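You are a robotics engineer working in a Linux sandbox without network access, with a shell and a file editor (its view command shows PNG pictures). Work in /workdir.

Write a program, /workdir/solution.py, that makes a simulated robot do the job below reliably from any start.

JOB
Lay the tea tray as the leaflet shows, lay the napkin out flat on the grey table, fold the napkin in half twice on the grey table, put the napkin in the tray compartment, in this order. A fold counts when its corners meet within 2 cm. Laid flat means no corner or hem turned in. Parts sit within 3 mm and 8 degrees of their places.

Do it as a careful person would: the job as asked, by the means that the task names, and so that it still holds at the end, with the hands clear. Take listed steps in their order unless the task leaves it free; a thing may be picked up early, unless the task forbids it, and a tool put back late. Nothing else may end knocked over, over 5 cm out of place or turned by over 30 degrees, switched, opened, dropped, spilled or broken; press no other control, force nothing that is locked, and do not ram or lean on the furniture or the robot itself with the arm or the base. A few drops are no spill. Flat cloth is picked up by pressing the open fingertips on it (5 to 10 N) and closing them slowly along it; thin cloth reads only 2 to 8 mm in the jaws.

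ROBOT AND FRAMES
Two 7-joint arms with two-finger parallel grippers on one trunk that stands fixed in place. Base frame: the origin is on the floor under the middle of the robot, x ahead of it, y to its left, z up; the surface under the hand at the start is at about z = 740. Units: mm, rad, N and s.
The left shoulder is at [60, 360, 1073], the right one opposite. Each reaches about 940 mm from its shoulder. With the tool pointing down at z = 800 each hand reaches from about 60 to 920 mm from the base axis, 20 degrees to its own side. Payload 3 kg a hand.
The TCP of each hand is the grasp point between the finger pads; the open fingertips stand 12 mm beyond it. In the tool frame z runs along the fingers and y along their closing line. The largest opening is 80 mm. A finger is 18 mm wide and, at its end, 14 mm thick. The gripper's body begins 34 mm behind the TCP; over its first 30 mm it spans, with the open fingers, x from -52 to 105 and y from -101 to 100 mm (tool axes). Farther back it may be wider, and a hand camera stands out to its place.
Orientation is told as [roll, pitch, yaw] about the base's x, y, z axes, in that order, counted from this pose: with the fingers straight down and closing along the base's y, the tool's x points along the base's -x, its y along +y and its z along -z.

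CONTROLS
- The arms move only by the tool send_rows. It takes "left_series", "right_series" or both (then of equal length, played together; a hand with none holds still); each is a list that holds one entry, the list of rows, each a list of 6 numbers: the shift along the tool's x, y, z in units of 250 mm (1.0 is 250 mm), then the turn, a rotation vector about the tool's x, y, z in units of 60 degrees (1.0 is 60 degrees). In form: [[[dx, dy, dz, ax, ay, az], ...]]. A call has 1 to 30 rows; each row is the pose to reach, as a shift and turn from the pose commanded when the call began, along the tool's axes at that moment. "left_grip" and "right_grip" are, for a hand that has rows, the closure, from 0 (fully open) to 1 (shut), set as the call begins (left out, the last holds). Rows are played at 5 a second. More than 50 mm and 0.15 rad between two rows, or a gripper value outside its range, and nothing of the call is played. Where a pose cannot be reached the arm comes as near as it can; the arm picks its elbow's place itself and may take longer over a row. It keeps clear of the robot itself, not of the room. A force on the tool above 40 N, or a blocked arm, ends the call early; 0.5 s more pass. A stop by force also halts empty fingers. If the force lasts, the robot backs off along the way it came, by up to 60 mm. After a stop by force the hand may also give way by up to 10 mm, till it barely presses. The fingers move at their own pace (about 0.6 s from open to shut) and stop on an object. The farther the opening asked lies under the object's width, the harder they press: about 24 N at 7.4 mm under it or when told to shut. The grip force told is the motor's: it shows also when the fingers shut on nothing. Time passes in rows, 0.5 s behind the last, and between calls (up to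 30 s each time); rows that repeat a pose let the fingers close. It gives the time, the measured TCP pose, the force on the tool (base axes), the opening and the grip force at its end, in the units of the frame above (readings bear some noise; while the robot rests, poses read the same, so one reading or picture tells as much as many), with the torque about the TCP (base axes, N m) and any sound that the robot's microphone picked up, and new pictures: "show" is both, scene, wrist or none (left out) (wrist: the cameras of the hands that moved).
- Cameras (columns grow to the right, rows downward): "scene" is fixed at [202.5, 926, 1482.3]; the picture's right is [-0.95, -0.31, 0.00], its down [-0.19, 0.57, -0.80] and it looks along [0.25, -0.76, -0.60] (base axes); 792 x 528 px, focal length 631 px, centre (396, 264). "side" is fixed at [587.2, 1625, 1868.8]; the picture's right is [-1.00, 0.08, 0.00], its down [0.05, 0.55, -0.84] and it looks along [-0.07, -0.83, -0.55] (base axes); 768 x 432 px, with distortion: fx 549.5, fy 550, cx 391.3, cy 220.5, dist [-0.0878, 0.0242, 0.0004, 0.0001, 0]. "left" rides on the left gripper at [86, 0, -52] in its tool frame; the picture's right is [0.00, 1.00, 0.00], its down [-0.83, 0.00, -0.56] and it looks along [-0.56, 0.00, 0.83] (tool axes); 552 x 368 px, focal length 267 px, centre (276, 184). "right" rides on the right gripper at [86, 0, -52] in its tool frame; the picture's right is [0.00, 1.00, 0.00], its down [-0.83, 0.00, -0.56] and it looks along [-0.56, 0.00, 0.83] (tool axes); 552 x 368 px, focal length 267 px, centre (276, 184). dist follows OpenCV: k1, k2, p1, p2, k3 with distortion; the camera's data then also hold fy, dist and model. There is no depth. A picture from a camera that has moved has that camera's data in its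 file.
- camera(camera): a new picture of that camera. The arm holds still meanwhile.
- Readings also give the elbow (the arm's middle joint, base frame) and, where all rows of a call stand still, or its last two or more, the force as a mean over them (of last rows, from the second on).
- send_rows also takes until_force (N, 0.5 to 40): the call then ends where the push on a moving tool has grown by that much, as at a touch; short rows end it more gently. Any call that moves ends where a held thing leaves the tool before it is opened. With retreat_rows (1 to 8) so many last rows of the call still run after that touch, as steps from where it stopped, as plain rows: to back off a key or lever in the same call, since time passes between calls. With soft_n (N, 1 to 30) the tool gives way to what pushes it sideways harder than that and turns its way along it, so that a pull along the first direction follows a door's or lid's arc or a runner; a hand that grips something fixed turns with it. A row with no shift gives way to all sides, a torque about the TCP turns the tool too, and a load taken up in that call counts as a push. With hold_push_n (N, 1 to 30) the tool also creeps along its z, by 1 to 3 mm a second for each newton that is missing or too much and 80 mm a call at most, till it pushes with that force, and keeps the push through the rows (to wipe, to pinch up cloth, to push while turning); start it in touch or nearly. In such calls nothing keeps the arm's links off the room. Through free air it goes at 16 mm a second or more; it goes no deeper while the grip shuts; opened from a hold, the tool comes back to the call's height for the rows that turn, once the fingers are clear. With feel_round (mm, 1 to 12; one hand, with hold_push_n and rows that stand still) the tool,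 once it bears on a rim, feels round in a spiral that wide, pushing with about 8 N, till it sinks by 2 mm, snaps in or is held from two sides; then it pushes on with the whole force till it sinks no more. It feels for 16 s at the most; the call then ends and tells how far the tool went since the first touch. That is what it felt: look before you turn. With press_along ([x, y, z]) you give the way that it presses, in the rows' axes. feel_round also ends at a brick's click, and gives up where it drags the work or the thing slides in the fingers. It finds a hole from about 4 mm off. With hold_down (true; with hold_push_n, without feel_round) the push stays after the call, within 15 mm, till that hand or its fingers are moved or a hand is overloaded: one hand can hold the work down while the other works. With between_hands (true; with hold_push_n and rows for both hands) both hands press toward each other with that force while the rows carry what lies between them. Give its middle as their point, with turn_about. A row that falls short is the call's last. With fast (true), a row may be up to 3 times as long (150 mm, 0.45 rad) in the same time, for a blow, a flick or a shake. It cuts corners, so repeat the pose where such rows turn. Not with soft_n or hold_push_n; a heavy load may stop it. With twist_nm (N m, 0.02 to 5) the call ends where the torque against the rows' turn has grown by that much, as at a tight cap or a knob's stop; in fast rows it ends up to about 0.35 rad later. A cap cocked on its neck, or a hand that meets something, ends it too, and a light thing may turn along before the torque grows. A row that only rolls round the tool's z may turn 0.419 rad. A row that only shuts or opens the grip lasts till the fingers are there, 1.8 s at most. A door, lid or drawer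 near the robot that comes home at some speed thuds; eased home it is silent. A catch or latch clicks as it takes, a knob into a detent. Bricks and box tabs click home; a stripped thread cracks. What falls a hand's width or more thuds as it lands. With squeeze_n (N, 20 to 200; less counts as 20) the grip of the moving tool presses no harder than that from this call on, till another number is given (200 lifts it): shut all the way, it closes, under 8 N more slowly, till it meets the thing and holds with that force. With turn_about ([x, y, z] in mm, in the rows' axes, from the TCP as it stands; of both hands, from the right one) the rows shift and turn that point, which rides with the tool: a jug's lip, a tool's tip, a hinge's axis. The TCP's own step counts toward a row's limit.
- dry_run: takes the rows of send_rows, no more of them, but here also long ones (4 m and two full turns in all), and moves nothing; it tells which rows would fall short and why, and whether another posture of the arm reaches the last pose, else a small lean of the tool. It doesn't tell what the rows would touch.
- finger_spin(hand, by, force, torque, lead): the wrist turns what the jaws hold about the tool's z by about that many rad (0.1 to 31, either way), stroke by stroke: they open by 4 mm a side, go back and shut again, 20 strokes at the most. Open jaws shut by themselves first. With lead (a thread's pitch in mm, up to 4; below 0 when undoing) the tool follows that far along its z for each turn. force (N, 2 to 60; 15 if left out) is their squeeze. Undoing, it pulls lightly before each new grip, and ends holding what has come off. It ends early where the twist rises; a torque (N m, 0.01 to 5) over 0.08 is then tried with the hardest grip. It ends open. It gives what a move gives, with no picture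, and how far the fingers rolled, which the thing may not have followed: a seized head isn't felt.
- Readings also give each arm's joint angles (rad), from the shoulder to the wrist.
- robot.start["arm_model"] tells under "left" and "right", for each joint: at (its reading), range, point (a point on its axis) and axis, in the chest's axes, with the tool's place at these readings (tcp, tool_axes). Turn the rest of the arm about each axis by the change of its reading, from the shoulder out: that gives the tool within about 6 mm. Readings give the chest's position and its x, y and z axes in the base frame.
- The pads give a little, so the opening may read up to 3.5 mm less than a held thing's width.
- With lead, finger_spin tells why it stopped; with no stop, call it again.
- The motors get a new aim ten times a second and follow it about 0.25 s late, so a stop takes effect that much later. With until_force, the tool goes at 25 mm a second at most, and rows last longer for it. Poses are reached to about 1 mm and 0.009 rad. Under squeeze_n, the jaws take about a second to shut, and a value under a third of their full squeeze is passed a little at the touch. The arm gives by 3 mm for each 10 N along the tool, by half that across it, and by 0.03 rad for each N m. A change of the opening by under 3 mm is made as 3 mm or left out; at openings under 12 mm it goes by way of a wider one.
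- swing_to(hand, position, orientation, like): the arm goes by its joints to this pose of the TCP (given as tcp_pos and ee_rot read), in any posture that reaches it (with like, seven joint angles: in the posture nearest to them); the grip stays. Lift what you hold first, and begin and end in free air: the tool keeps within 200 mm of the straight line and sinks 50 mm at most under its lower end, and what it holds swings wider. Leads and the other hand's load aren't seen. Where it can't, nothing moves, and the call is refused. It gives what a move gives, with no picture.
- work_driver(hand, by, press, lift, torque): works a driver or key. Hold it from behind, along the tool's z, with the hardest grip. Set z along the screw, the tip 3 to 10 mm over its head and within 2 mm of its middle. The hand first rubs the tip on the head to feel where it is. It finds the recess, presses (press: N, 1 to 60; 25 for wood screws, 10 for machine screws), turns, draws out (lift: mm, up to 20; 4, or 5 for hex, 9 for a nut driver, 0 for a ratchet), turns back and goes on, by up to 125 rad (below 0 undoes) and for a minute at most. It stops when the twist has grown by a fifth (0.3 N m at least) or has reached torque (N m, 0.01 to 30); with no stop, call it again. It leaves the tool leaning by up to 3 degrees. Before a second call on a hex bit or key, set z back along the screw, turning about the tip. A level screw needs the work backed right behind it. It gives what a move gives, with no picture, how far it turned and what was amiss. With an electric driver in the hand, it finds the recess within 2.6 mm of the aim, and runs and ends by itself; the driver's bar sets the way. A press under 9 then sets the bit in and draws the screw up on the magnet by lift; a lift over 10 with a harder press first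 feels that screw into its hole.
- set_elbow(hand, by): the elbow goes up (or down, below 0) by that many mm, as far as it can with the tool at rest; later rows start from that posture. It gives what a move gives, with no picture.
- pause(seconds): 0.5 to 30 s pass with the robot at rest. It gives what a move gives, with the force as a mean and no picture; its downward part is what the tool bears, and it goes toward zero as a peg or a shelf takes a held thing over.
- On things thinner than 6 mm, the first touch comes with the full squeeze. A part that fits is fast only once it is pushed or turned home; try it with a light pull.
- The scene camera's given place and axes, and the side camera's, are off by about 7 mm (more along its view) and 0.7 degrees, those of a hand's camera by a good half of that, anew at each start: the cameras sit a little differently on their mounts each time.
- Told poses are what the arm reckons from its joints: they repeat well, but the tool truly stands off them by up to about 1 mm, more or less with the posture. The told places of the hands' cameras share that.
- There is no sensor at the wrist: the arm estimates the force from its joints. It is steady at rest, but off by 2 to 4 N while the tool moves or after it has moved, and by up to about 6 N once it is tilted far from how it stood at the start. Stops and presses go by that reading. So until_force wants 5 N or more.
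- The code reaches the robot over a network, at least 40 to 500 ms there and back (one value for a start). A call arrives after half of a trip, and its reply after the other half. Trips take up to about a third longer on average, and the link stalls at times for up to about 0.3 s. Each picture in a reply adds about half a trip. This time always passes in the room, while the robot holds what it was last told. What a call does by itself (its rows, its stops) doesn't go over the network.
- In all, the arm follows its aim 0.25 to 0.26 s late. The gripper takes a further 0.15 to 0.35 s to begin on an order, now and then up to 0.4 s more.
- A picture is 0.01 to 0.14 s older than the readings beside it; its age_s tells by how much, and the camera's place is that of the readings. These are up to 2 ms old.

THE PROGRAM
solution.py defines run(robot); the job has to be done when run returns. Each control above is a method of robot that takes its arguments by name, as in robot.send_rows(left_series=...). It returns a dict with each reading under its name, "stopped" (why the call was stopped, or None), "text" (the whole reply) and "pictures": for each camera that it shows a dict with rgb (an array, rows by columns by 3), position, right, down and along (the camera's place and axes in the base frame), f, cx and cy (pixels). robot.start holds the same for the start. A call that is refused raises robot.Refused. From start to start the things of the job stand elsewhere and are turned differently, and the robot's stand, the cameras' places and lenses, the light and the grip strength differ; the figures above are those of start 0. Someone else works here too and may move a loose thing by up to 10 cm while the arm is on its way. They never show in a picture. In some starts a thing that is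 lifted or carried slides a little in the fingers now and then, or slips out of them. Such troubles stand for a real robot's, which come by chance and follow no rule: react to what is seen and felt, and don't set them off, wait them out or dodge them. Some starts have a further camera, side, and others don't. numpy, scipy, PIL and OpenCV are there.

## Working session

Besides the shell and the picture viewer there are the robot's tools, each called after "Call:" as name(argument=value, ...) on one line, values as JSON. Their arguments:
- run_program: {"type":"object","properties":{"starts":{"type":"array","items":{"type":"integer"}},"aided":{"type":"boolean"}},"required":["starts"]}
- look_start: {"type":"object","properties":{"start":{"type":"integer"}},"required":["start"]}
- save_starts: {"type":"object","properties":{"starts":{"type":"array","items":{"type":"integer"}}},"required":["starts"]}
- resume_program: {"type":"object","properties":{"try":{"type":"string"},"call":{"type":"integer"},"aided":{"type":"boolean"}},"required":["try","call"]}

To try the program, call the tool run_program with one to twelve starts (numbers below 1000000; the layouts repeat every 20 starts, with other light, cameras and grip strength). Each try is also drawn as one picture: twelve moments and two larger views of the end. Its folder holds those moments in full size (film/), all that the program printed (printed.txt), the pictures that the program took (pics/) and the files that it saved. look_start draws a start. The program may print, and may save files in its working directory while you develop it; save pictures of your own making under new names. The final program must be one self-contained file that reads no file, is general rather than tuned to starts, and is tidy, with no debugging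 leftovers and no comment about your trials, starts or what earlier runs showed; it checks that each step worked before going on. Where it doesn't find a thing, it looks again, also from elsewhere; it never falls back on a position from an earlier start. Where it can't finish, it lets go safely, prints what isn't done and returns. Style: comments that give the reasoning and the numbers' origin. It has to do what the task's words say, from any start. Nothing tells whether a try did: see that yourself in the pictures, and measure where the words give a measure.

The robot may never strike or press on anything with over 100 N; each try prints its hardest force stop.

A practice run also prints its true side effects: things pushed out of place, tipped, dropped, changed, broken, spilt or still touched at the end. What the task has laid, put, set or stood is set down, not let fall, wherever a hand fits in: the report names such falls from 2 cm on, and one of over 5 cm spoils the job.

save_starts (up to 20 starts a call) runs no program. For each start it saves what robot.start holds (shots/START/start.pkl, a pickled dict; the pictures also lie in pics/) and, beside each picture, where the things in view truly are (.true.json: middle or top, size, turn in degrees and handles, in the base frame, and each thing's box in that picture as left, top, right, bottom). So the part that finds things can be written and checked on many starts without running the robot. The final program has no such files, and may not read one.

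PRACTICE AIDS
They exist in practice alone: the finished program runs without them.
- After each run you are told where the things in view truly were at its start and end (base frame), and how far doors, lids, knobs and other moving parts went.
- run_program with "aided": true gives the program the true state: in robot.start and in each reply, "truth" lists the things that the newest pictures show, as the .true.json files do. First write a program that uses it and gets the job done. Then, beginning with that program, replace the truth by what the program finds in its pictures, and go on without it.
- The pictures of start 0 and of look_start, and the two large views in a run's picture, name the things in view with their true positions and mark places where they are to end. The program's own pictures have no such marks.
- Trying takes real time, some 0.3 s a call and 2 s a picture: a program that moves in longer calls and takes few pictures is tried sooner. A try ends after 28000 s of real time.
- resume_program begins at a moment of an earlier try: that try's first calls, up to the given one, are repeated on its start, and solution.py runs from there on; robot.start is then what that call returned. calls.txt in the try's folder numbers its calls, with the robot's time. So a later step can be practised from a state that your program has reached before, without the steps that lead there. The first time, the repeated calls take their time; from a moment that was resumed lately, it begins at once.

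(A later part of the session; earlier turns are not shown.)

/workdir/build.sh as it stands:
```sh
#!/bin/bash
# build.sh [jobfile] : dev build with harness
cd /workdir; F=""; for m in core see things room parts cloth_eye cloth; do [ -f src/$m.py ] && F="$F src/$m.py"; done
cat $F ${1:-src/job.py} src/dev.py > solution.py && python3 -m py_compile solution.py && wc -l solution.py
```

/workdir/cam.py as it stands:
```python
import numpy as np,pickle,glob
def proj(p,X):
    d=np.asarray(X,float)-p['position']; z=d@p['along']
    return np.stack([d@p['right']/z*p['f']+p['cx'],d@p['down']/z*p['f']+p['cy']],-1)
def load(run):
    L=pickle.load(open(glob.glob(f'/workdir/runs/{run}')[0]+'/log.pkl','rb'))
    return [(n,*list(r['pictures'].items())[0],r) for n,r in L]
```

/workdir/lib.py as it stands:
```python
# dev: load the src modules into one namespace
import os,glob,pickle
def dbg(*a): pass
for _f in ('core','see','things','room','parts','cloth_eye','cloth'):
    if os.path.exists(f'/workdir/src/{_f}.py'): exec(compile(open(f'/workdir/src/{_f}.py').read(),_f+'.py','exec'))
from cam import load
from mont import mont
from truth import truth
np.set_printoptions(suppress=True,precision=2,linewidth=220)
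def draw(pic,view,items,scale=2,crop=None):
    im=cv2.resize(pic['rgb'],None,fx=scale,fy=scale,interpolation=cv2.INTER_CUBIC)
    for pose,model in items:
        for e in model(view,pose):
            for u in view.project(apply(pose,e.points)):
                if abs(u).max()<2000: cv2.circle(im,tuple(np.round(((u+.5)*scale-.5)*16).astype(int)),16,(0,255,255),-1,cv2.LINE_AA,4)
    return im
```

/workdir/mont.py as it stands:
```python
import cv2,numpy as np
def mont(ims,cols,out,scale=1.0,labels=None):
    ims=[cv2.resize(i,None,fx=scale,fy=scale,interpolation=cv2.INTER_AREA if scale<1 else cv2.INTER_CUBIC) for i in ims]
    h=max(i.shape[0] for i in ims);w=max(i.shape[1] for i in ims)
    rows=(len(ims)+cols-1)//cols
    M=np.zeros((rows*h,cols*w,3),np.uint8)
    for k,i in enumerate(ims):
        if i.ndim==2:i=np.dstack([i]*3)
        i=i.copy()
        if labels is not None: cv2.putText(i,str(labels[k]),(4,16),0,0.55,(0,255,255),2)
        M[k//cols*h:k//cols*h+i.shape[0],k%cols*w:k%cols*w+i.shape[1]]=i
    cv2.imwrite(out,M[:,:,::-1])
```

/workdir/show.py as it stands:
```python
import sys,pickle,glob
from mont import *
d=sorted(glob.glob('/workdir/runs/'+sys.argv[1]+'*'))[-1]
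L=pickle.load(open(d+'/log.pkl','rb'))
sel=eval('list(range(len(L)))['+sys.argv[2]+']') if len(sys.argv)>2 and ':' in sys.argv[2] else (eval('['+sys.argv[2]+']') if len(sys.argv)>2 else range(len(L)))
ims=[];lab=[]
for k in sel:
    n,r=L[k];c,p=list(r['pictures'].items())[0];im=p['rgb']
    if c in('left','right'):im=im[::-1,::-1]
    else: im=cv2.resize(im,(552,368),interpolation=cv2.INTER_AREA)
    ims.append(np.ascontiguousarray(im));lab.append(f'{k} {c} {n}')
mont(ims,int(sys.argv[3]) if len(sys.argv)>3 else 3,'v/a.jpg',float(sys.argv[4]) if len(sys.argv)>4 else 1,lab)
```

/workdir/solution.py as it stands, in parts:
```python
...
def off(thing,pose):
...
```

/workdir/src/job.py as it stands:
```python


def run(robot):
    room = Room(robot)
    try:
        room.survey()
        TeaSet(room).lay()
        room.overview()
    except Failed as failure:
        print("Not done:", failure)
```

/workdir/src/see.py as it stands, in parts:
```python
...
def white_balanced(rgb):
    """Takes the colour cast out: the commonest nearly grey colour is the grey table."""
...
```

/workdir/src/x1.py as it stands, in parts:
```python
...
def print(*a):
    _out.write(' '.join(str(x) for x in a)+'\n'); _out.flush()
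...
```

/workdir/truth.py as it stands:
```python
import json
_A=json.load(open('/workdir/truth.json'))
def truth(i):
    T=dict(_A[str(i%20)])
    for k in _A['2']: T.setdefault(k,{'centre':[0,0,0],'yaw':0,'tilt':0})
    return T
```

Call:
run_program(starts=[2,4,11,13,16,7], aided=true)

```text
start 2: the program ran to its end; ended at 231 s after 140 calls; force stops 0; side effects: none; picture: runs/024_start2/film.png
truly, at the start (base frame, mm): tea tray middle [515.0, -254.0, 752.0], turned 79.0 degrees; clay teapot middle [615.0, 443.0, 779.0], turned 145.0 degrees; tea infuser middle [436.0, 505.0, 773.0], turned -90.0 degrees; teapot lid middle [485.0, 409.0, 763.0], turned -137.0 degrees; cup saucer middle [383.0, 351.0, 756.0], turned -161.0 degrees; tea cup middle [361.0, 426.0, 769.0], turned -144.0 degrees; napkin middle [503.0, 99.0, 762.0], its own corners [[417.0, 90.0, 741.0], [461.0, 169.0, 741.0], [540.0, 165.0, 741.0], [539.0, -22.0, 741.0]], 25% lying open; grey table top [635.0, 58.0, 740.0], turned 90.0 degrees; tray compartment top [569.0, -265.0, 748.0], turned 79.0 degrees; leaflet middle [841.0, 131.0, 873.0], turned -86.0 degrees; white parts board middle [483.0, 425.0, 744.0], turned -76.0 degrees
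truly, at the end (base frame, mm): tea tray middle [515.0, -254.0, 752.0], turned 79.0 degrees; clay teapot middle [354.0, 12.0, 771.0], turned 110.0 degrees; tea infuser middle [436.0, 505.0, 773.0], turned -90.0 degrees; teapot lid middle [485.0, 409.0, 763.0], turned -137.0 degrees; cup saucer middle [383.0, 351.0, 756.0], turned -161.0 degrees; tea cup middle [361.0, 426.0, 769.0], turned -144.0 degrees; napkin middle [503.0, 99.0, 762.0], its own corners [[417.0, 90.0, 741.0], [461.0, 169.0, 741.0], [540.0, 165.0, 741.0], [539.0, -22.0, 741.0]], 25% lying open; grey table top [635.0, 58.0, 740.0], turned 90.0 degrees; tray compartment top [569.0, -265.0, 748.0], turned 79.0 degrees; white parts board middle [483.0, 425.0, 744.0], turned -76.0 degrees
truly, parts that move: pizza box left lid wing turns from 90 (shut) to 0 (open) degrees: 0 at the start, 0 to 0 on the way, 0 at the end
Not done: the teapot is not in its place: it is not where the fingers came to take it

start 4: the program ran to its end; ended at 258 s after 140 calls; force stops 0; side effects: none; picture: runs/024_start4/film.png
truly, at the start (base frame, mm): tea tray middle [487.0, -267.0, 752.0], turned -155.0 degrees; clay teapot middle [574.0, 445.0, 779.0], turned -70.0 degrees; tea infuser middle [434.0, 510.0, 773.0], turned -89.0 degrees; teapot lid middle [435.0, 426.0, 763.0], turned -89.0 degrees; cup saucer middle [319.0, 388.0, 756.0], turned 29.0 degrees; tea cup middle [351.0, 514.0, 769.0], turned -89.0 degrees; napkin middle [508.0, 66.0, 761.0], its own corners [[414.0, 42.0, 741.0], [453.0, 141.0, 741.0], [524.0, 125.0, 743.0], [541.0, -47.0, 741.0]], 28% lying open; grey table top [585.0, 58.0, 740.0], turned 90.0 degrees; tray compartment top [464.0, -217.0, 748.0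], turned -155.0 degrees; leaflet middle [809.0, 93.0, 873.0], turned -90.0 degrees
truly, at the end (base frame, mm): tea tray middle [487.0, -267.0, 752.0], turned -155.0 degrees; clay teapot middle [331.0, 133.0, 771.0], turned -146.0 degrees; tea infuser middle [434.0, 510.0, 773.0], turned -89.0 degrees; teapot lid middle [435.0, 426.0, 763.0], turned -89.0 degrees; cup saucer middle [319.0, 388.0, 756.0], turned 29.0 degrees; tea cup middle [351.0, 514.0, 769.0], turned -89.0 degrees; napkin middle [508.0, 66.0, 761.0], its own corners [[414.0, 42.0, 741.0], [453.0, 141.0, 741.0], [524.0, 125.0, 743.0], [541.0, -47.0, 741.0]], 28% lying open; grey table top [585.0, 58.0, 740.0], turned 90.0 degrees; tray compartment top [464.0, -217.0, 748.0], turned -155.0 degrees; white parts board middle [449.0, 469.0, 744.0], turned -89.0 degrees
truly, parts that move: pizza box left lid wing turns from 90 (shut) to 0 (open) degrees: 0 at the start, 0 to 0 on the way, 0 at the end; pizza box left back ear turns from 90 (shut) to 0 (open) degrees: 0 at the start, 0 to 0 on the way, 0 at the end; pizza box left front ear turns from 90 (shut) to 0 (open) degrees: 0 at the start, 0 to 0 on the way, 0 at the end; pizza box lid turns from 90 (shut) to 0 (open) degrees: 0 at the start, 0 to 0 on the way, 0 at the end
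Not done: the teapot is not in its place: it is not where the fingers came to take it

start 11: the program ran to its end; ended at 282 s after 140 calls; force stops 0; side effects: none; picture: runs/024_start11/film.png
truly, at the start (base frame, mm): tea tray middle [508.0, -182.0, 752.0], turned 118.0 degrees; clay teapot middle [625.0, 333.0, 777.0], turned 77.0 degrees; tea infuser middle [584.0, 501.0, 773.0], turned -174.0 degrees; teapot lid middle [458.0, 317.0, 761.0], turned -103.0 degrees; cup saucer middle [378.0, 374.0, 756.0], turned -90.0 degrees; tea cup middle [367.0, 500.0, 769.0], turned -32.0 degrees; napkin middle [575.0, 106.0, 763.0], its own corners [[494.0, 90.0, 741.0], [553.0, 168.0, 742.0], [643.0, 160.0, 741.0], [620.0, -22.0, 741.0]], 25% lying open; grey table top [635.0, 58.0, 740.0], turned 90.0 degrees; tray compartment top [557.0, -156.0, 748.0], turned 118.0 degrees; leaflet middle [844.0, -5.0, 873.0], turned -87.0 degrees; white parts board middle [477.0, 417.0, 744.0], turned -90.0 degrees
truly, at the end (base frame, mm): tea tray middle [508.0, -182.0, 752.0], turned 118.0 degrees; clay teapot middle [403.0, 169.0, 771.0], turned 77.0 degrees; tea infuser middle [584.0, 501.0, 773.0], turned -174.0 degrees; teapot lid middle [458.0, 317.0, 761.0], turned -103.0 degrees; cup saucer middle [378.0, 374.0, 756.0], turned -90.0 degrees; tea cup middle [367.0, 500.0, 769.0], turned -32.0 degrees; napkin middle [575.0, 106.0, 763.0], its own corners [[494.0, 90.0, 741.0], [553.0, 168.0, 742.0], [643.0, 160.0, 741.0], [620.0, -22.0, 741.0]], 25% lying open; grey table top [635.0, 58.0, 740.0], turned 90.0 degrees; tray compartment top [557.0, -156.0, 748.0], turned 118.0 degrees; white parts board middle [477.0, 417.0, 744.0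], turned -90.0 degrees
truly, parts that move: pizza box left lid wing turns from 90 (shut) to 0 (open) degrees: 0 at the start, 0 to 0 on the way, 0 at the end
Not done: the teapot is not in its place: it is not where the fingers came to take it

start 13: the program ran to its end; ended at 477 s after 275 calls; force stops 0; side effects: none; picture: runs/024_start13/film.png
truly, at the start (base frame, mm): tea tray middle [512.0, -479.0, 752.0], turned 5.0 degrees; clay teapot middle [593.0, 273.0, 776.0], turned 35.0 degrees; tea infuser middle [342.0, 188.0, 773.0], turned 162.0 degrees; teapot lid middle [436.0, 341.0, 761.0], turned -153.0 degrees; cup saucer middle [319.0, 268.0, 756.0], turned -97.0 degrees; tea cup middle [321.0, 371.0, 763.0], turned -172.0 degrees; napkin middle [526.0, -53.0, 757.0], its own corners [[439.0, -66.0, 741.0], [486.0, 32.0, 741.0], [578.0, 22.0, 747.0], [536.0, -169.0, 741.0]], 26% lying open; grey table top [585.0, -92.0, 740.0], turned 90.0 degrees; tray compartment top [516.0, -534.0, 748.0], turned 5.0 degrees; leaflet middle [770.0, -33.0, 873.0], turned -93.0 degrees; white parts board middle [435.0, 242.0, 744.0], turned -95.0 degrees
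truly, at the end (base frame, mm): tea tray middle [512.0, -479.0, 752.0], turned 5.0 degrees; clay teapot middle [461.0, -377.0, 779.0], turned 4.0 degrees; tea infuser middle [459.0, -377.0, 795.0], turned 99.0 degrees; teapot lid middle [459.0, -377.0, 828.0], turned 143.0 degrees; cup saucer middle [577.0, -368.0, 756.0], turned -162.0 degrees; tea cup middle [577.0, -368.0, 776.0], turned 92.0 degrees; napkin middle [526.0, -53.0, 757.0], its own corners [[439.0, -66.0, 741.0], [486.0, 32.0, 741.0], [578.0, 22.0, 747.0], [536.0, -169.0, 741.0]], 26% lying open; grey table top [585.0, -92.0, 740.0], turned 90.0 degrees; tray compartment top [516.0, -534.0, 748.0], turned 5.0 degrees; white parts board middle [435.0, 242.0, 744.0], turned -95.0 degrees; leaflet middle [770.0, -33.0, 873.0], turned -93.0 degrees
truly, parts that move: pizza box left side turns from 90 (shut) to 0 (open) degrees: 0 at the start, 0 to 0 on the way, 0 at the end; pizza box left lid wing turns from 90 (shut) to 0 (open) degrees: 0 at the start, 0 to 0 on the way, 0 at the end; pizza box lid flap turns from 90 (shut) to 0 (open) degrees: 0 at the start, 0 to 0 on the way, 0 at the end

start 16: the program ran to its end; ended at 313 s after 170 calls; force stops 0; side effects: none; picture: runs/024_start16/film.png
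truly, at the start (base frame, mm): tea tray middle [548.0, -278.0, 752.0], turned -83.0 degrees; clay teapot middle [599.0, 439.0, 779.0], turned -78.0 degrees; tea infuser middle [478.0, 567.0, 764.0], turned -96.0 degrees; teapot lid middle [487.0, 422.0, 763.0], turned 174.0 degrees; cup saucer middle [339.0, 409.0, 753.0], turned -19.0 degrees; tea cup middle [400.0, 524.0, 769.0], turned 75.0 degrees; napkin middle [521.0, 157.0, 758.0], its own corners [[442.0, 133.0, 741.0], [479.0, 235.0, 741.0], [588.0, 213.0, 741.0], [569.0, 46.0, 741.0]], 23% lying open; grey table top [635.0, 108.0, 740.0], turned 90.0 degrees; tray compartment top [494.0, -285.0, 748.0], turned -83.0 degrees; leaflet middle [762.0, 125.0, 873.0], turned -90.0 degrees; white parts board middle [496.0, 441.0, 744.0], turned -97.0 degrees; pizza box left back ear middle [684.0, 217.0, 1521.0], turned to 0.0 degrees (shut 90.0, open 0.0)
truly, at the end (base frame, mm): tea tray middle [548.0, -278.0, 752.0], turned -83.0 degrees; clay teapot middle [647.0, -222.0, 779.0], turned -83.0 degrees; tea infuser middle [647.0, -222.0, 795.0], turned 10.0 degrees; teapot lid middle [487.0, 422.0, 763.0], turned 174.0 degrees; cup saucer middle [339.0, 409.0, 753.0], turned -19.0 degrees; tea cup middle [400.0, 524.0, 769.0], turned 75.0 degrees; napkin middle [521.0, 157.0, 758.0], its own corners [[442.0, 133.0, 741.0], [479.0, 235.0, 741.0], [588.0, 213.0, 741.0], [569.0, 46.0, 741.0]], 23% lying open; grey table top [635.0, 108.0, 740.0], turned 90.0 degrees; tray compartment top [494.0, -285.0, 748.0], turned -83.0 degrees; white parts board middle [496.0, 441.0, 744.0], turned -97.0 degrees; leaflet middle [762.0, 125.0, 873.0], turned -90.0 degrees
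truly, parts that move: pizza box left back ear turns from 90 (shut) to 0 (open) degrees: 0 at the start, 0 to 0 on the way, 0 at the end; pizza box left lid wing turns from 90 (shut) to 0 (open) degrees: 0 at the start, 0 to 0 on the way, 0 at the end
Not done: the infuser is not in its place: no hand can take it as it lies

start 7: the program ran to its end; ended at 518 s after 283 calls; force stops 0; side effects: none; picture: runs/024_start7/film.png
truly, at the start (base frame, mm): tea tray middle [424.0, -111.0, 752.0], turned 0.0 degrees; clay teapot middle [548.0, 509.0, 779.0], turned 75.0 degrees; tea infuser middle [470.0, 407.0, 773.0], turned 103.0 degrees; teapot lid middle [398.0, 429.0, 763.0], turned -111.0 degrees; cup saucer middle [320.0, 457.0, 756.0], turned -111.0 degrees; tea cup middle [324.0, 557.0, 769.0], turned -177.0 degrees; napkin middle [521.0, 92.0, 763.0], its own corners [[422.0, 74.0, 741.0], [471.0, 165.0, 741.0], [546.0, 147.0, 742.0], [569.0, -15.0, 745.0]], 24% lying open; grey table top [585.0, 108.0, 740.0], turned 90.0 degrees; tray compartment top [424.0, -166.0, 748.0], turned 0.0 degrees; leaflet middle [743.0, 182.0, 873.0], turned -86.0 degrees; white parts board middle [427.0, 463.0, 744.0], turned -111.0 degrees
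truly, at the end (base frame, mm): tea tray middle [424.0, -111.0, 752.0], turned 0.0 degrees; clay teapot middle [379.0, -6.0, 779.0], turned 1.0 degrees; tea infuser middle [378.0, -6.0, 795.0], turned 40.0 degrees; teapot lid middle [378.0, -5.0, 828.0], turned -139.0 degrees; cup saucer middle [606.0, -124.0, 748.0], turned 73.0 degrees; tea cup middle [324.0, 557.0, 769.0], turned -177.0 degrees; napkin middle [521.0, 92.0, 763.0], its own corners [[422.0, 74.0, 741.0], [471.0, 165.0, 741.0], [546.0, 147.0, 742.0], [569.0, -15.0, 745.0]], 24% lying open; grey table top [585.0, 108.0, 740.0], turned 90.0 degrees; tray compartment top [424.0, -166.0, 748.0], turned 0.0 degrees; leaflet middle [743.0, 182.0, 873.0], turned -86.0 degrees; white parts board middle [427.0, 463.0, 744.0], turned -111.0 degrees
truly, parts that move: pizza box left lid wing turns from 90 (shut) to 0 (open) degrees: 0 at the start, 0 to 0 on the way, 0 at the end; pizza box left back ear turns from 90 (shut) to 0 (open) degrees: 0 at the start, 0 to 0 on the way, 0 at the end; pizza box left front ear turns from 90 (shut) to 0 (open) degrees: 0 at the start, 0 to 0 on the way, 0 at the end; pizza box lid turns from 90 (shut) to 0 (open) degrees: 0 at the start, 0 to 0 on the way, 0 at the end; pizza box left side turns from 90 (shut) to 0 (open) degrees: 0 at the start, 0 to 0 on the way, 0 at the end
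Not done: the saucer is not in its place: the right hand was stopped on its way
```

```bash
cd /workdir
f(){ grep -v '^  #\|spot' runs/024_start$1/out.txt | sed 's/array//g; s/np.float64//g; s/  */ /g' | cut -c1-190; }; f 2 | head -22; echo; f 13 | grep 'AIM\|DOWN\|CHECK\|FAIL\|MOUNT\|ROOM'; echo; f 16 | grep -A6 'CHECK inf' | head -8; echo; f 7 | grep -A32 'PLAN saucer left'; grep -h "stopped" runs/024_start7/out.txt | grep -v "as much as" | cut -c1-330 | head -4
```

```text
MOUNT left [-2. -3.4 3.2 0.1 -0.2 0.1] @[482 426 740] err[-0.6 1. ]
MOUNT right [ 2. 0.8 5.9 -0.1 -0.3 -0.6] @[ 515 -255 740] err[-0. -0.6] y79.2/79
ROOM @[627 62 740] err[-8. 4.] @[843 134 740] err[2. 3.] y4.0/-86
FOUND teapot 0.951 @[617 444 775] err[ 2.1 1.2 -4.2] y145.0/145 t0.0/0
FOUND cup 0.924 @[361 427 769] err[-0.4 0.8 0.1] t0.0/0
FOUND lid 1 @[485 410 763] err[0. 0.7 0.2] t0.0/0
FOUND saucer 0.952 @[384 353 759] err[1.3 1.6 3.5] t0.0/0
FOUND infuser 0.981 @[432 510 774] err[-3.8 5.5 1.3] t17.0/0
INSPECT left teapot 0.918 @[615 444 779] err[0.4 1.3 0.4] y144.9/145 t0.0/0
PLAN teapot left [354. 14. 740.] 9.97 ((-0.6124366678616081), ([ 0., -0.]), (0.021929210686451484))
NEAR 50 0.929 [-0.4 0.2 0.8]
NEAR 0 0.864 [-0.5 0.3 0.6]
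NEAR 0 0.458 [-0.9 0.5 0.6]
HELD teapot [(0.68)] slid [-0.1 0. -1. ] @[615 446 820] err[-0.7 1.9 1.3] y144.8/145 t0.9/0
HELD teapot [(0.54), (0.4), (0.49)] slid [ 0.2 -0.3 -0.4] @[355 15 814] err[-1.1 3.1 2.1] y110.0/110 t0.7/1
HELD teapot [(0.36), (0.17), (0.22)] slid [-1.1 0.4 1.1] @[355 14 772] err[0.3 1.4 1.3] y110.3/110 t0.5/1
DOWN teapot [1.4 0.5 1.3] hand [ 0.6 -0.3 2.2] merit 4.96
INSPECT right teapot 0.85 @[354 12 771] err[-0.3 0.1 0. ] y110.5/110 t0.0/0
PLAN teapot right None 8.11 ((1.9292256749510985), ([ 0., -0.]), (0.2415980321464466))
NEAR 50 0.801 [-0.1 -0.2 0.3]
NEAR 0 0.741 [-0. -0.7 0.3]
NEAR 0 0.0567 [ 0.2 -1.1 0.5]

MOUNT left [-4.7 2.1 3.8 -0.2 -0. 0.2] @[436 243 740] err[0.6 0.6]
MOUNT right [-2.7 1.5 4.4 -0.3 0. 0.2] @[ 511 -479 740] err[-1.4 0.4] y4.5/5
ROOM @[582 -91 740] err[-3. 1.] @[768 -37 740] err[-2. -4.] y-3.0/-93
DOWN teapot [2. 1.6 3. ] hand [ 0. -0.5 2.8] merit 4.98
AIM ((0.7976078001920842), (0.47265625)) [-1. -0.9 -0. ] @[ 510 -479 740] err[-2. -0.2] y4.3/5
DOWN teapot [-1.5 0.8 1.2] hand [ 0.1 -0.5 1.9] merit 2.95
CHECK teapot 0.766 0.767 @[ 460 -377 779] err[-1.4 -0.1 -0.1] y3.4/3 t0.4/0 @[ 460 -377 779] err[-1.4 -0.3 -0.1] y3.4/3 t0.0/0 seat [ 0.4 1.3 -0.1] True
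AIM ((0.707479495093936), (0.9459459459459459)) [-0. -0.2 0. ] @[ 460 -377 779] err[-1.4 -0.4 -0.1] y3.3/3 t0.0/0
DOWN infuser [-0.2 1. 3.1] hand [0.3 0.1 2.8] merit 3.98
AIM ((0.6737117562242734), (0.8532110091743119)) [-0.1 -0. 0. ] @[ 459 -377 779] err[-1.5 -0.4 -0.1] y3.3/3 t0.0/0
DOWN infuser [-0.8 1.2 2. ] hand [-0.4 0.4 1.9] merit 3.67
CHECK infuser 0.751 0.749 @[ 459 -377 795] err[-0.2 -0.2 -0.2] t2.1/0 @[ 458 -377 795] err[-1. -0.4 0.2] t0.0/0 seat [-1.5 0.2 0.5] True
DOWN lid [1.9 0.3 0.8] hand [0.6 0.2 0.5] merit 4.8
AIM ((0.7037037037037037), (1.0)) [ 0.1 -0. 0. ] @[ 458 -377 795] err[-0.9 -0.4 0.2] t0.0/0
DOWN lid [-1. -0.6 0.3] hand [ 0.7 0. -0.1] merit 5
CHECK lid 0.706 0.706 @[ 458 -377 829] err[-1.4 0.2 0.8] t0.6/0 @[ 458 -377 829] err[-1.4 0.2 0.8] t0.0/0 seat [-0.7 0.2 -0.1] True
DOWN saucer [1.9 0.2 0.5] hand [ 0.7 -0.9 0.4] merit 4.92
FAILED the right hand was stopped on its way
AIM ((0.8271786262249124), (0.4264705882352941)) [-0.8 -0.5 -0. ] @[ 510 -479 740] err[-1.8 0.2] y4.4/5
DOWN saucer [-4.3 -3. 0.3] hand [0.3 0.3 0.6] merit 3.41
CHECK saucer 0.546 0.509 @[ 576 -369 755] err[-0.9 0.5 -1.1] t4.1/0 @[ 576 -369 756] err[-1. 0.4 -0.5] t0.0/0 seat [ 0.6 0.9 -1.1] True
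DOWN cup [1.3 0.9 1.1] hand [ 0.2 -0.1 0.5] merit 3.99
AIM ((0.7677504498025646), (1.0)) [-0.1 -0.2 -0. ] @[ 576 -369 755] err[-1. 0.3 -1.1] t4.1/0
DOWN cup [-0.4 -1.4 1.4] hand [ 0.4 -0.8 1.9] merit 4.99
CHECK cup 0.876 0.863 @[ 575 -368 776] err[-1.8 0. 0.3] t1.2/0 @[ 576 -368 776] err[-1.5 -0.2 0.1] t0.0/0 seat [-0.1 0.7 1.3] True

CHECK infuser 0.802 0.73 @[ 649 -222 794] err[ 1.8 0.1 -0.6] t7.4/0 @[ 647 -222 795] err[-0.4 -0.3 -0.2] t0.0/0 seat [-0.5 5.5 -0.1] False
INSPECT right infuser 0.586 @[ 648 -222 795] err[ 1.1 0.3 -0.5] t5.1/0
FAILED no hand can take it as it lies
INSPECT right infuser 0.61 @[ 648 -221 794] err[ 1.4 0.6 -0.8] t6.5/0
FAILED no hand can take it as it lies
INSPECT right infuser 0.592 @[ 648 -222 795] err[ 1.2 0.4 -0.5] t6.5/0
FAILED no hand can take it as it lies

PLAN saucer left [342. 158. 740.] 8.69 ((1.0020703234618777), ([0.1, 0.2]), (1.3435525872397296))
NEAR 50 0.792 [-0. -0.4 0.3]
NEAR 0 0.85 [ 0.5 -0.1 -0.7]
NEAR 0 0.764 [ 0.2 -0.4 -0.5]
HELD saucer [(0.94)] slid [1.1 0.5 0.5] @[318 459 797] err[0.1 0.8 1.2] t0.3/0
HELD saucer [(0.87)] slid [-0.1 -0.1 0.1] @[342 159 788] err[-0.3 1.4 1.1] t0.2/0
HELD saucer [(0.83)] slid [-0.2 0. 0.1] @[342 159 749] err[0.3 1.8 1.2] t0.1/0
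DOWN saucer [0.3 0.8 1.2] hand [ 0.6 -0.6 0.9] merit 4.86
INSPECT right saucer 0.692 @[342 157 748] err[-0.3 -0.1 -0.4] t0.0/0
PLAN saucer right None 7.69 ((2.3354787194772912), ([-0., -0.]), (0.47858759076794))
NEAR 50 0.615 [ 0.3 -0.2 0.5]
NEAR 0 0.678 [ 0.2 -0.1 0.6]
NEAR 0 0.723 [0.2 0. 0.3]
HELD saucer [(0.8)] slid [ 0.1 0.3 -1.4] @[341 156 788] err[ 0.2 -0.8 0.5] t0.4/0
HELD saucer [(0.91)] slid [-1.3 0.3 1.4] @[497 -6 869] err[ 0.1 0.1 -1.8] t1.0/1
AIM ((0.6556848940641984), (0.4227941176470588)) [-1.1 -1.1 -0. ] @[ 423 -112 740] err[-1.4 -0.7] y0.2/0
HELD saucer [(0.51), (0.33), (0.38)] slid [ 8.9 -0.3 -3.5] @[489 -12 759] err[-6.6 -5. 2. ] t1.9/1
DOWN saucer [-6.8 -4.6 3. ] hand [ 0.8 1. -0.3] merit 2.51
HELD saucer [(0.9)] slid [-7.5 0.1 1.8] @[494 -10 781] err[-0.9 -1.1 0. ] t0.8/1
HELD saucer [(0.89)] slid [-1.2 0.2 1.3] @[497 -7 870] err[ 0.5 -0. -1.2] t1.2/0
AIM ((0.6773358552352242), (0.4227941176470588)) [-0.4 0. -0. ] @[ 422 -112 740] err[-1.8 -0.7] y0.2/0
HELD saucer [(0.52), (0.7)] slid [ 3.3 -0.2 -2.4] @[494 -9 759] err[-2.2 -1.4 0.7] t7.8/6
DOWN saucer [-3.1 -2.8 2.8] hand [1.1 0.6 0.9] merit 3.04
HELD saucer [(0.82)] slid [-0.7 -0.1 0.4] @[492 -11 781] err[-1.3 -1.6 0.7] t6.8/6
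HELD saucer [(0.46), (0.54), (0.22)] slid [-6.2 -0.2 8.9] @[503 -5 863] err[ 4.7 2.1 -8. ] t8.5/1
AIM ((0.6424464175575658), (0.41911764705882354)) [-0.4 -0.4 -0. ] @[ 422 -112 740] err[-2.2 -1.1] y0.3/0
HELD saucer [(0.57), (0.01), (0.24)] slid [ 2.8 0.2 -6.6] @[491 -10 761] err[ 2.4 1.1 -1. ] t2.4/2
DOWN saucer [-4.4 -2.4 5. ] hand [ 0.1 0.8 -0.2] merit 2.81
HELD saucer [(0.31), (0.56), (0.26)] slid [ 0.7 0.1 -1.4] @[489 -13 785] err[-0.3 -0.8 -0.7] t1.6/2
FAILED the right hand was stopped on its way
FAILED the right hand was stopped on its way
  #164 send_rows {'right_grip': 0.0}  R[549.0,-281.3,1086.6][0.01,0.56,0.02] w80.0 F[0.3,0.4,-0.6] t313.4 stopped in row 10 (right hand): the arm was blocked (forearm on something outside); the commanded pose is now the measured one  rt430 
FAILED the right hand was stopped on its way
  #165 send_rows {'right_grip': 0.0}  R[551.1,-286.7,1090.7][-0.0,0.59,0.0] w80.0 F[1.0,0.3,0.5] t315.8 stopped in row 4 (right hand): the arm was blocked; the commanded pose is now the measured one  rt432 
FAILED the right hand was stopped on its way
```

```bash
cd /workdir && cat > /tmp/e.py <<'EOF'
import sys; sys.path.insert(0,'/workdir')
from lib import *
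for s in (7,13):
  L=load('024_start%d'%s); last=None
  for n,c,p,r in L:
    st=r['state']
    if c=='right' and abs(st['right_tcp_pos'][2]-1089)<6 and int(n[1:].split()[0])<200: print(s,n,st['right_elbow'],np.round(st['right_joint angles'],2),st['left_elbow'])
L=load('024_start2')
for n,c,p,r in L[:60]:
    if c=='right' and int(n[1:].split()[0])<60:
        im=p['rgb'].astype(np.float32)+1; w=white_balanced(p['rgb']); print(n,np.log(im.mean((0,1))/w.mean((0,1)))[::2].round(2),end='; ')
EOF
python3 /tmp/e.py; echo; grep -h -B3 "blocked\|passed its" runs/024_start13/out.txt | cut -c1-250; python3 show.py 024_start2 27:33 6 .5
```

```text
7 #6  [210.1, -346.8, 1363.1] [0.05 0.22 0.07 1.7  0.05 1.81 0.12] [208.9, 371.0, 1363.2]
7 #22  [207.9, -335.1, 1363.0] [ 0.25  0.22 -0.15  1.7   0.09  1.82  0.09] [211.0, 351.0, 1362.1]
7 #45  [207.9, -335.1, 1363.0] [ 0.25  0.22 -0.15  1.7   0.09  1.82  0.09] [208.1, 362.0, 1363.9]
7 #72  [210.1, -353.0, 1362.9] [-0.06  0.22  0.19  1.7   0.04  1.82  0.14] [209.0, 362.0, 1363.9]
7 #95  [210.1, -353.0, 1362.9] [-0.06  0.22  0.19  1.7   0.04  1.82  0.14] [210.9, 357.1, 1362.9]
7 #139  [211.9, -369.9, 1361.9] [-0.32  0.24  0.48  1.7  -0.01  1.81  0.18] [210.0, 357.0, 1362.9]
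7 #168  [225.0, -428.0, 1347.1] [-0.82  0.42  1.1   1.69 -0.18  1.83  0.36] [210.0, 357.0, 1362.9]
7 #191  [225.0, -428.1, 1347.1] [-0.82  0.42  1.09  1.69 -0.18  1.83  0.36] [215.0, 348.0, 1360.0]
13 #6  [212.0, -362.0, 1362.0] [-0.2   0.24  0.35  1.7   0.01  1.81  0.16] [208.1, 365.0, 1364.0]
13 #22  [210.9, -353.9, 1362.9] [-0.07  0.23  0.2   1.7   0.03  1.81  0.14] [212.0, 347.1, 1362.0]
13 #45  [210.0, -354.0, 1363.1] [-0.07  0.23  0.2   1.7   0.04  1.81  0.14] [209.9, 352.1, 1363.1]
13 #72  [211.0, -358.1, 1363.1] [-0.13  0.23  0.27  1.7   0.02  1.81  0.15] [209.9, 352.1, 1363.1]
13 #107  [211.1, -359.2, 1363.1] [-0.16  0.23  0.3   1.7   0.02  1.81  0.16] [210.9, 341.9, 1362.0]
13 #130  [211.0, -359.0, 1363.1] [-0.16  0.23  0.3   1.7   0.02  1.81  0.16] [209.2, 470.8, 1341.0]
13 #157  [213.9, -386.1, 1360.0] [-0.52  0.28  0.71  1.7  -0.06  1.81  0.23] [209.2, 470.8, 1341.0]
13 #180  [213.9, -386.1, 1360.0] [-0.52  0.28  0.71  1.7  -0.06  1.81  0.23] [230.9, 264.0, 1334.0]
13 #197  [219.2, -404.0, 1354.9] [-0.67  0.33  0.9   1.7  -0.1   1.82  0.28] [230.0, 263.9, 1335.2]
#3  [ 0.02 -0.03]; #6  [ 0.02 -0.02]; #15  [ 0.03 -0.03]; #17  [ 0.02 -0.03]; #19  [ 0.02 -0.02]; #22  [ 0.02 -0.02]; #45  [ 0.03 -0.02]; #47  [ 0.02 -0.02]; #49  [ 0.02 -0.02]; #51  [ 0.02 -0.02]; #53  [ 0.02 -0.02]; #55  [ 0.02 -0.02]; #59  [ 0.03 -0.02]; 
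```

View /workdir/v/a.jpg

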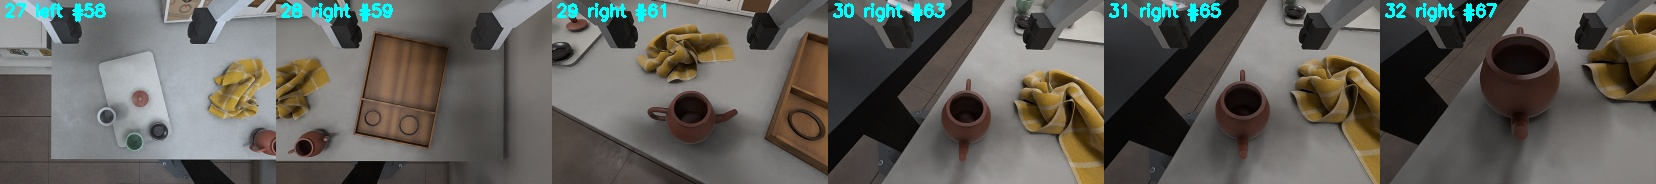

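```bash
cd /workdir && cat > /tmp/e.py <<'EOF'
import sys; sys.path.insert(0,'/workdir')
from lib import *
L=load('024_start7')
for n,c,p,r in L:
    st=r['state']
    if c=='right' and 92<int(n[1:].split()[0])<170: print(n,np.round(st['right_tcp_pos']).astype(int),np.round(st['right_elbow']).astype(int),np.round(st['right_joint angles'],2))
ims=[p['rgb'][::-1,::-1] for n,c,p,r in load('024_start2') if n.split()[0] in('#69','#32')]+[p['rgb'][::-1,::-1] for n,c,p,r in load('024_start11') if n.split()[0] in('#69',)]
mont(ims,3,'v/a.jpg')
EOF
python3 /tmp/e.py | awk 'NR%2'; grep -B3 "FAILED" runs/024_start13/out.txt | cut -c1-280;  grep -B1 "FAILED" runs/024_start7/out.txt | cut -c1-280 | sed -n 5,12p
```

```text
#95  [ 551 -289 1090] [ 210 -353 1363] [-0.06  0.22  0.19  1.7   0.04  1.82  0.14]
#99  [343 159 906] [ 226 -241 1328] [ 0.34  0.47  0.76  2.05 -0.46  0.8  -0.8 ]
#103  [340 152 840] [ 242 -226 1308] [ 0.42  0.55  0.62  2.13 -0.57  0.52 -0.39]
#108  [341 157 831] [ 246 -219 1302] [ 0.45  0.57  0.6   2.11 -0.58  0.52 -0.38]
#113  [380  -6 824] [ 217 -284 1349] [ 0.2   0.33  0.55  2.49 -0.54  0.33 -0.31]
#117  [379  -6 935] [ 103 -298 1391] [-0.02 -0.04  0.86  2.52  0.07  0.56 -0.87]
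#122  [379  -8 880] [ 168 -301 1375] [-0.    0.16  0.8   2.53 -0.24  0.44 -0.64]
#127  [380  -6 824] [ 220 -287 1348] [ 0.17  0.34  0.58  2.49 -0.56  0.34 -0.29]
#131  [342 158 830] [ 253 -222 1297] [ 0.41  0.6   0.64  2.09 -0.62  0.56 -0.42]
#139  [ 552 -291 1088] [ 212 -370 1362] [-0.32  0.24  0.48  1.7  -0.01  1.81  0.18]
#143  [342 157 905] [ 263 -262 1309] [ 0.14  0.6   0.99  2.03 -0.66  0.87 -0.66]
#147  [341 151 841] [ 276 -251 1292] [ 0.22  0.64  0.83  2.12 -0.74  0.6  -0.3 ]
#152  [341 155 831] [ 283 -246 1283] [ 0.23  0.68  0.81  2.1  -0.78  0.6  -0.28]
#157  [379  -7 822] [  87 -170 1337] [-1.4  -0.43  2.35  2.46  0.84  0.42 -1.28]
#163  [378  -8 945] [ 128 -321 1390] [-1.05  0.08  1.88  2.46 -0.12  0.71  0.39]
  #193 camera {'camera': 'right'}    rt446 
HELD saucer [np.float64(0.66)] slid [-2.9 -0.1  3.1] @[317 124 785] err[-1.4  3.1 -3.1] t0.4/0
  #194 send_rows   R[415.1,-63.8,832.7][-0.01,-0.01,0.95] w3.4 F[-0.2,1.0,1.5] t341.3 stopped in row 8 (right hand): the held thing left the tool; the commanded pose is now the measured one  rt449 
FAILED the right hand was stopped on its way
FAILED the right hand was stopped on its way
  #165 send_rows {'right_grip': 0.0}  R[551.1,-286.7,1090.7][-0.0,0.59,0.0] w80.0 F[1.0,0.3,0.5] t315.8 stopped in row 4 (right hand): the arm was blocked; the commanded pose is now the measured one  rt432 
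FAILED the right hand was stopped on its way
--
  #216 send_rows {'right_grip': 0.0}  R[455.9,-134.6,1028.5][0.08,0.25,0.31] w79.4 F[-0.7,0.1,-0.4] t399.6 stopped in row 6 (right hand): the arm was blocked (forearm on something outside); the commanded pose is now the measured one  rt512 
FAILED the right hand was stopped on its way
--
  #218 send_rows {'right_grip': 0.0}  R[469.5,-156.4,1038.2][0.08,0.3,0.27] w79.4 F[-0.3,-0.1,-0.7] t403.6 stopped in row 4 (right hand): the arm was blocked (forearm on something outside); the commanded pose is now the measured one  rt514 
```

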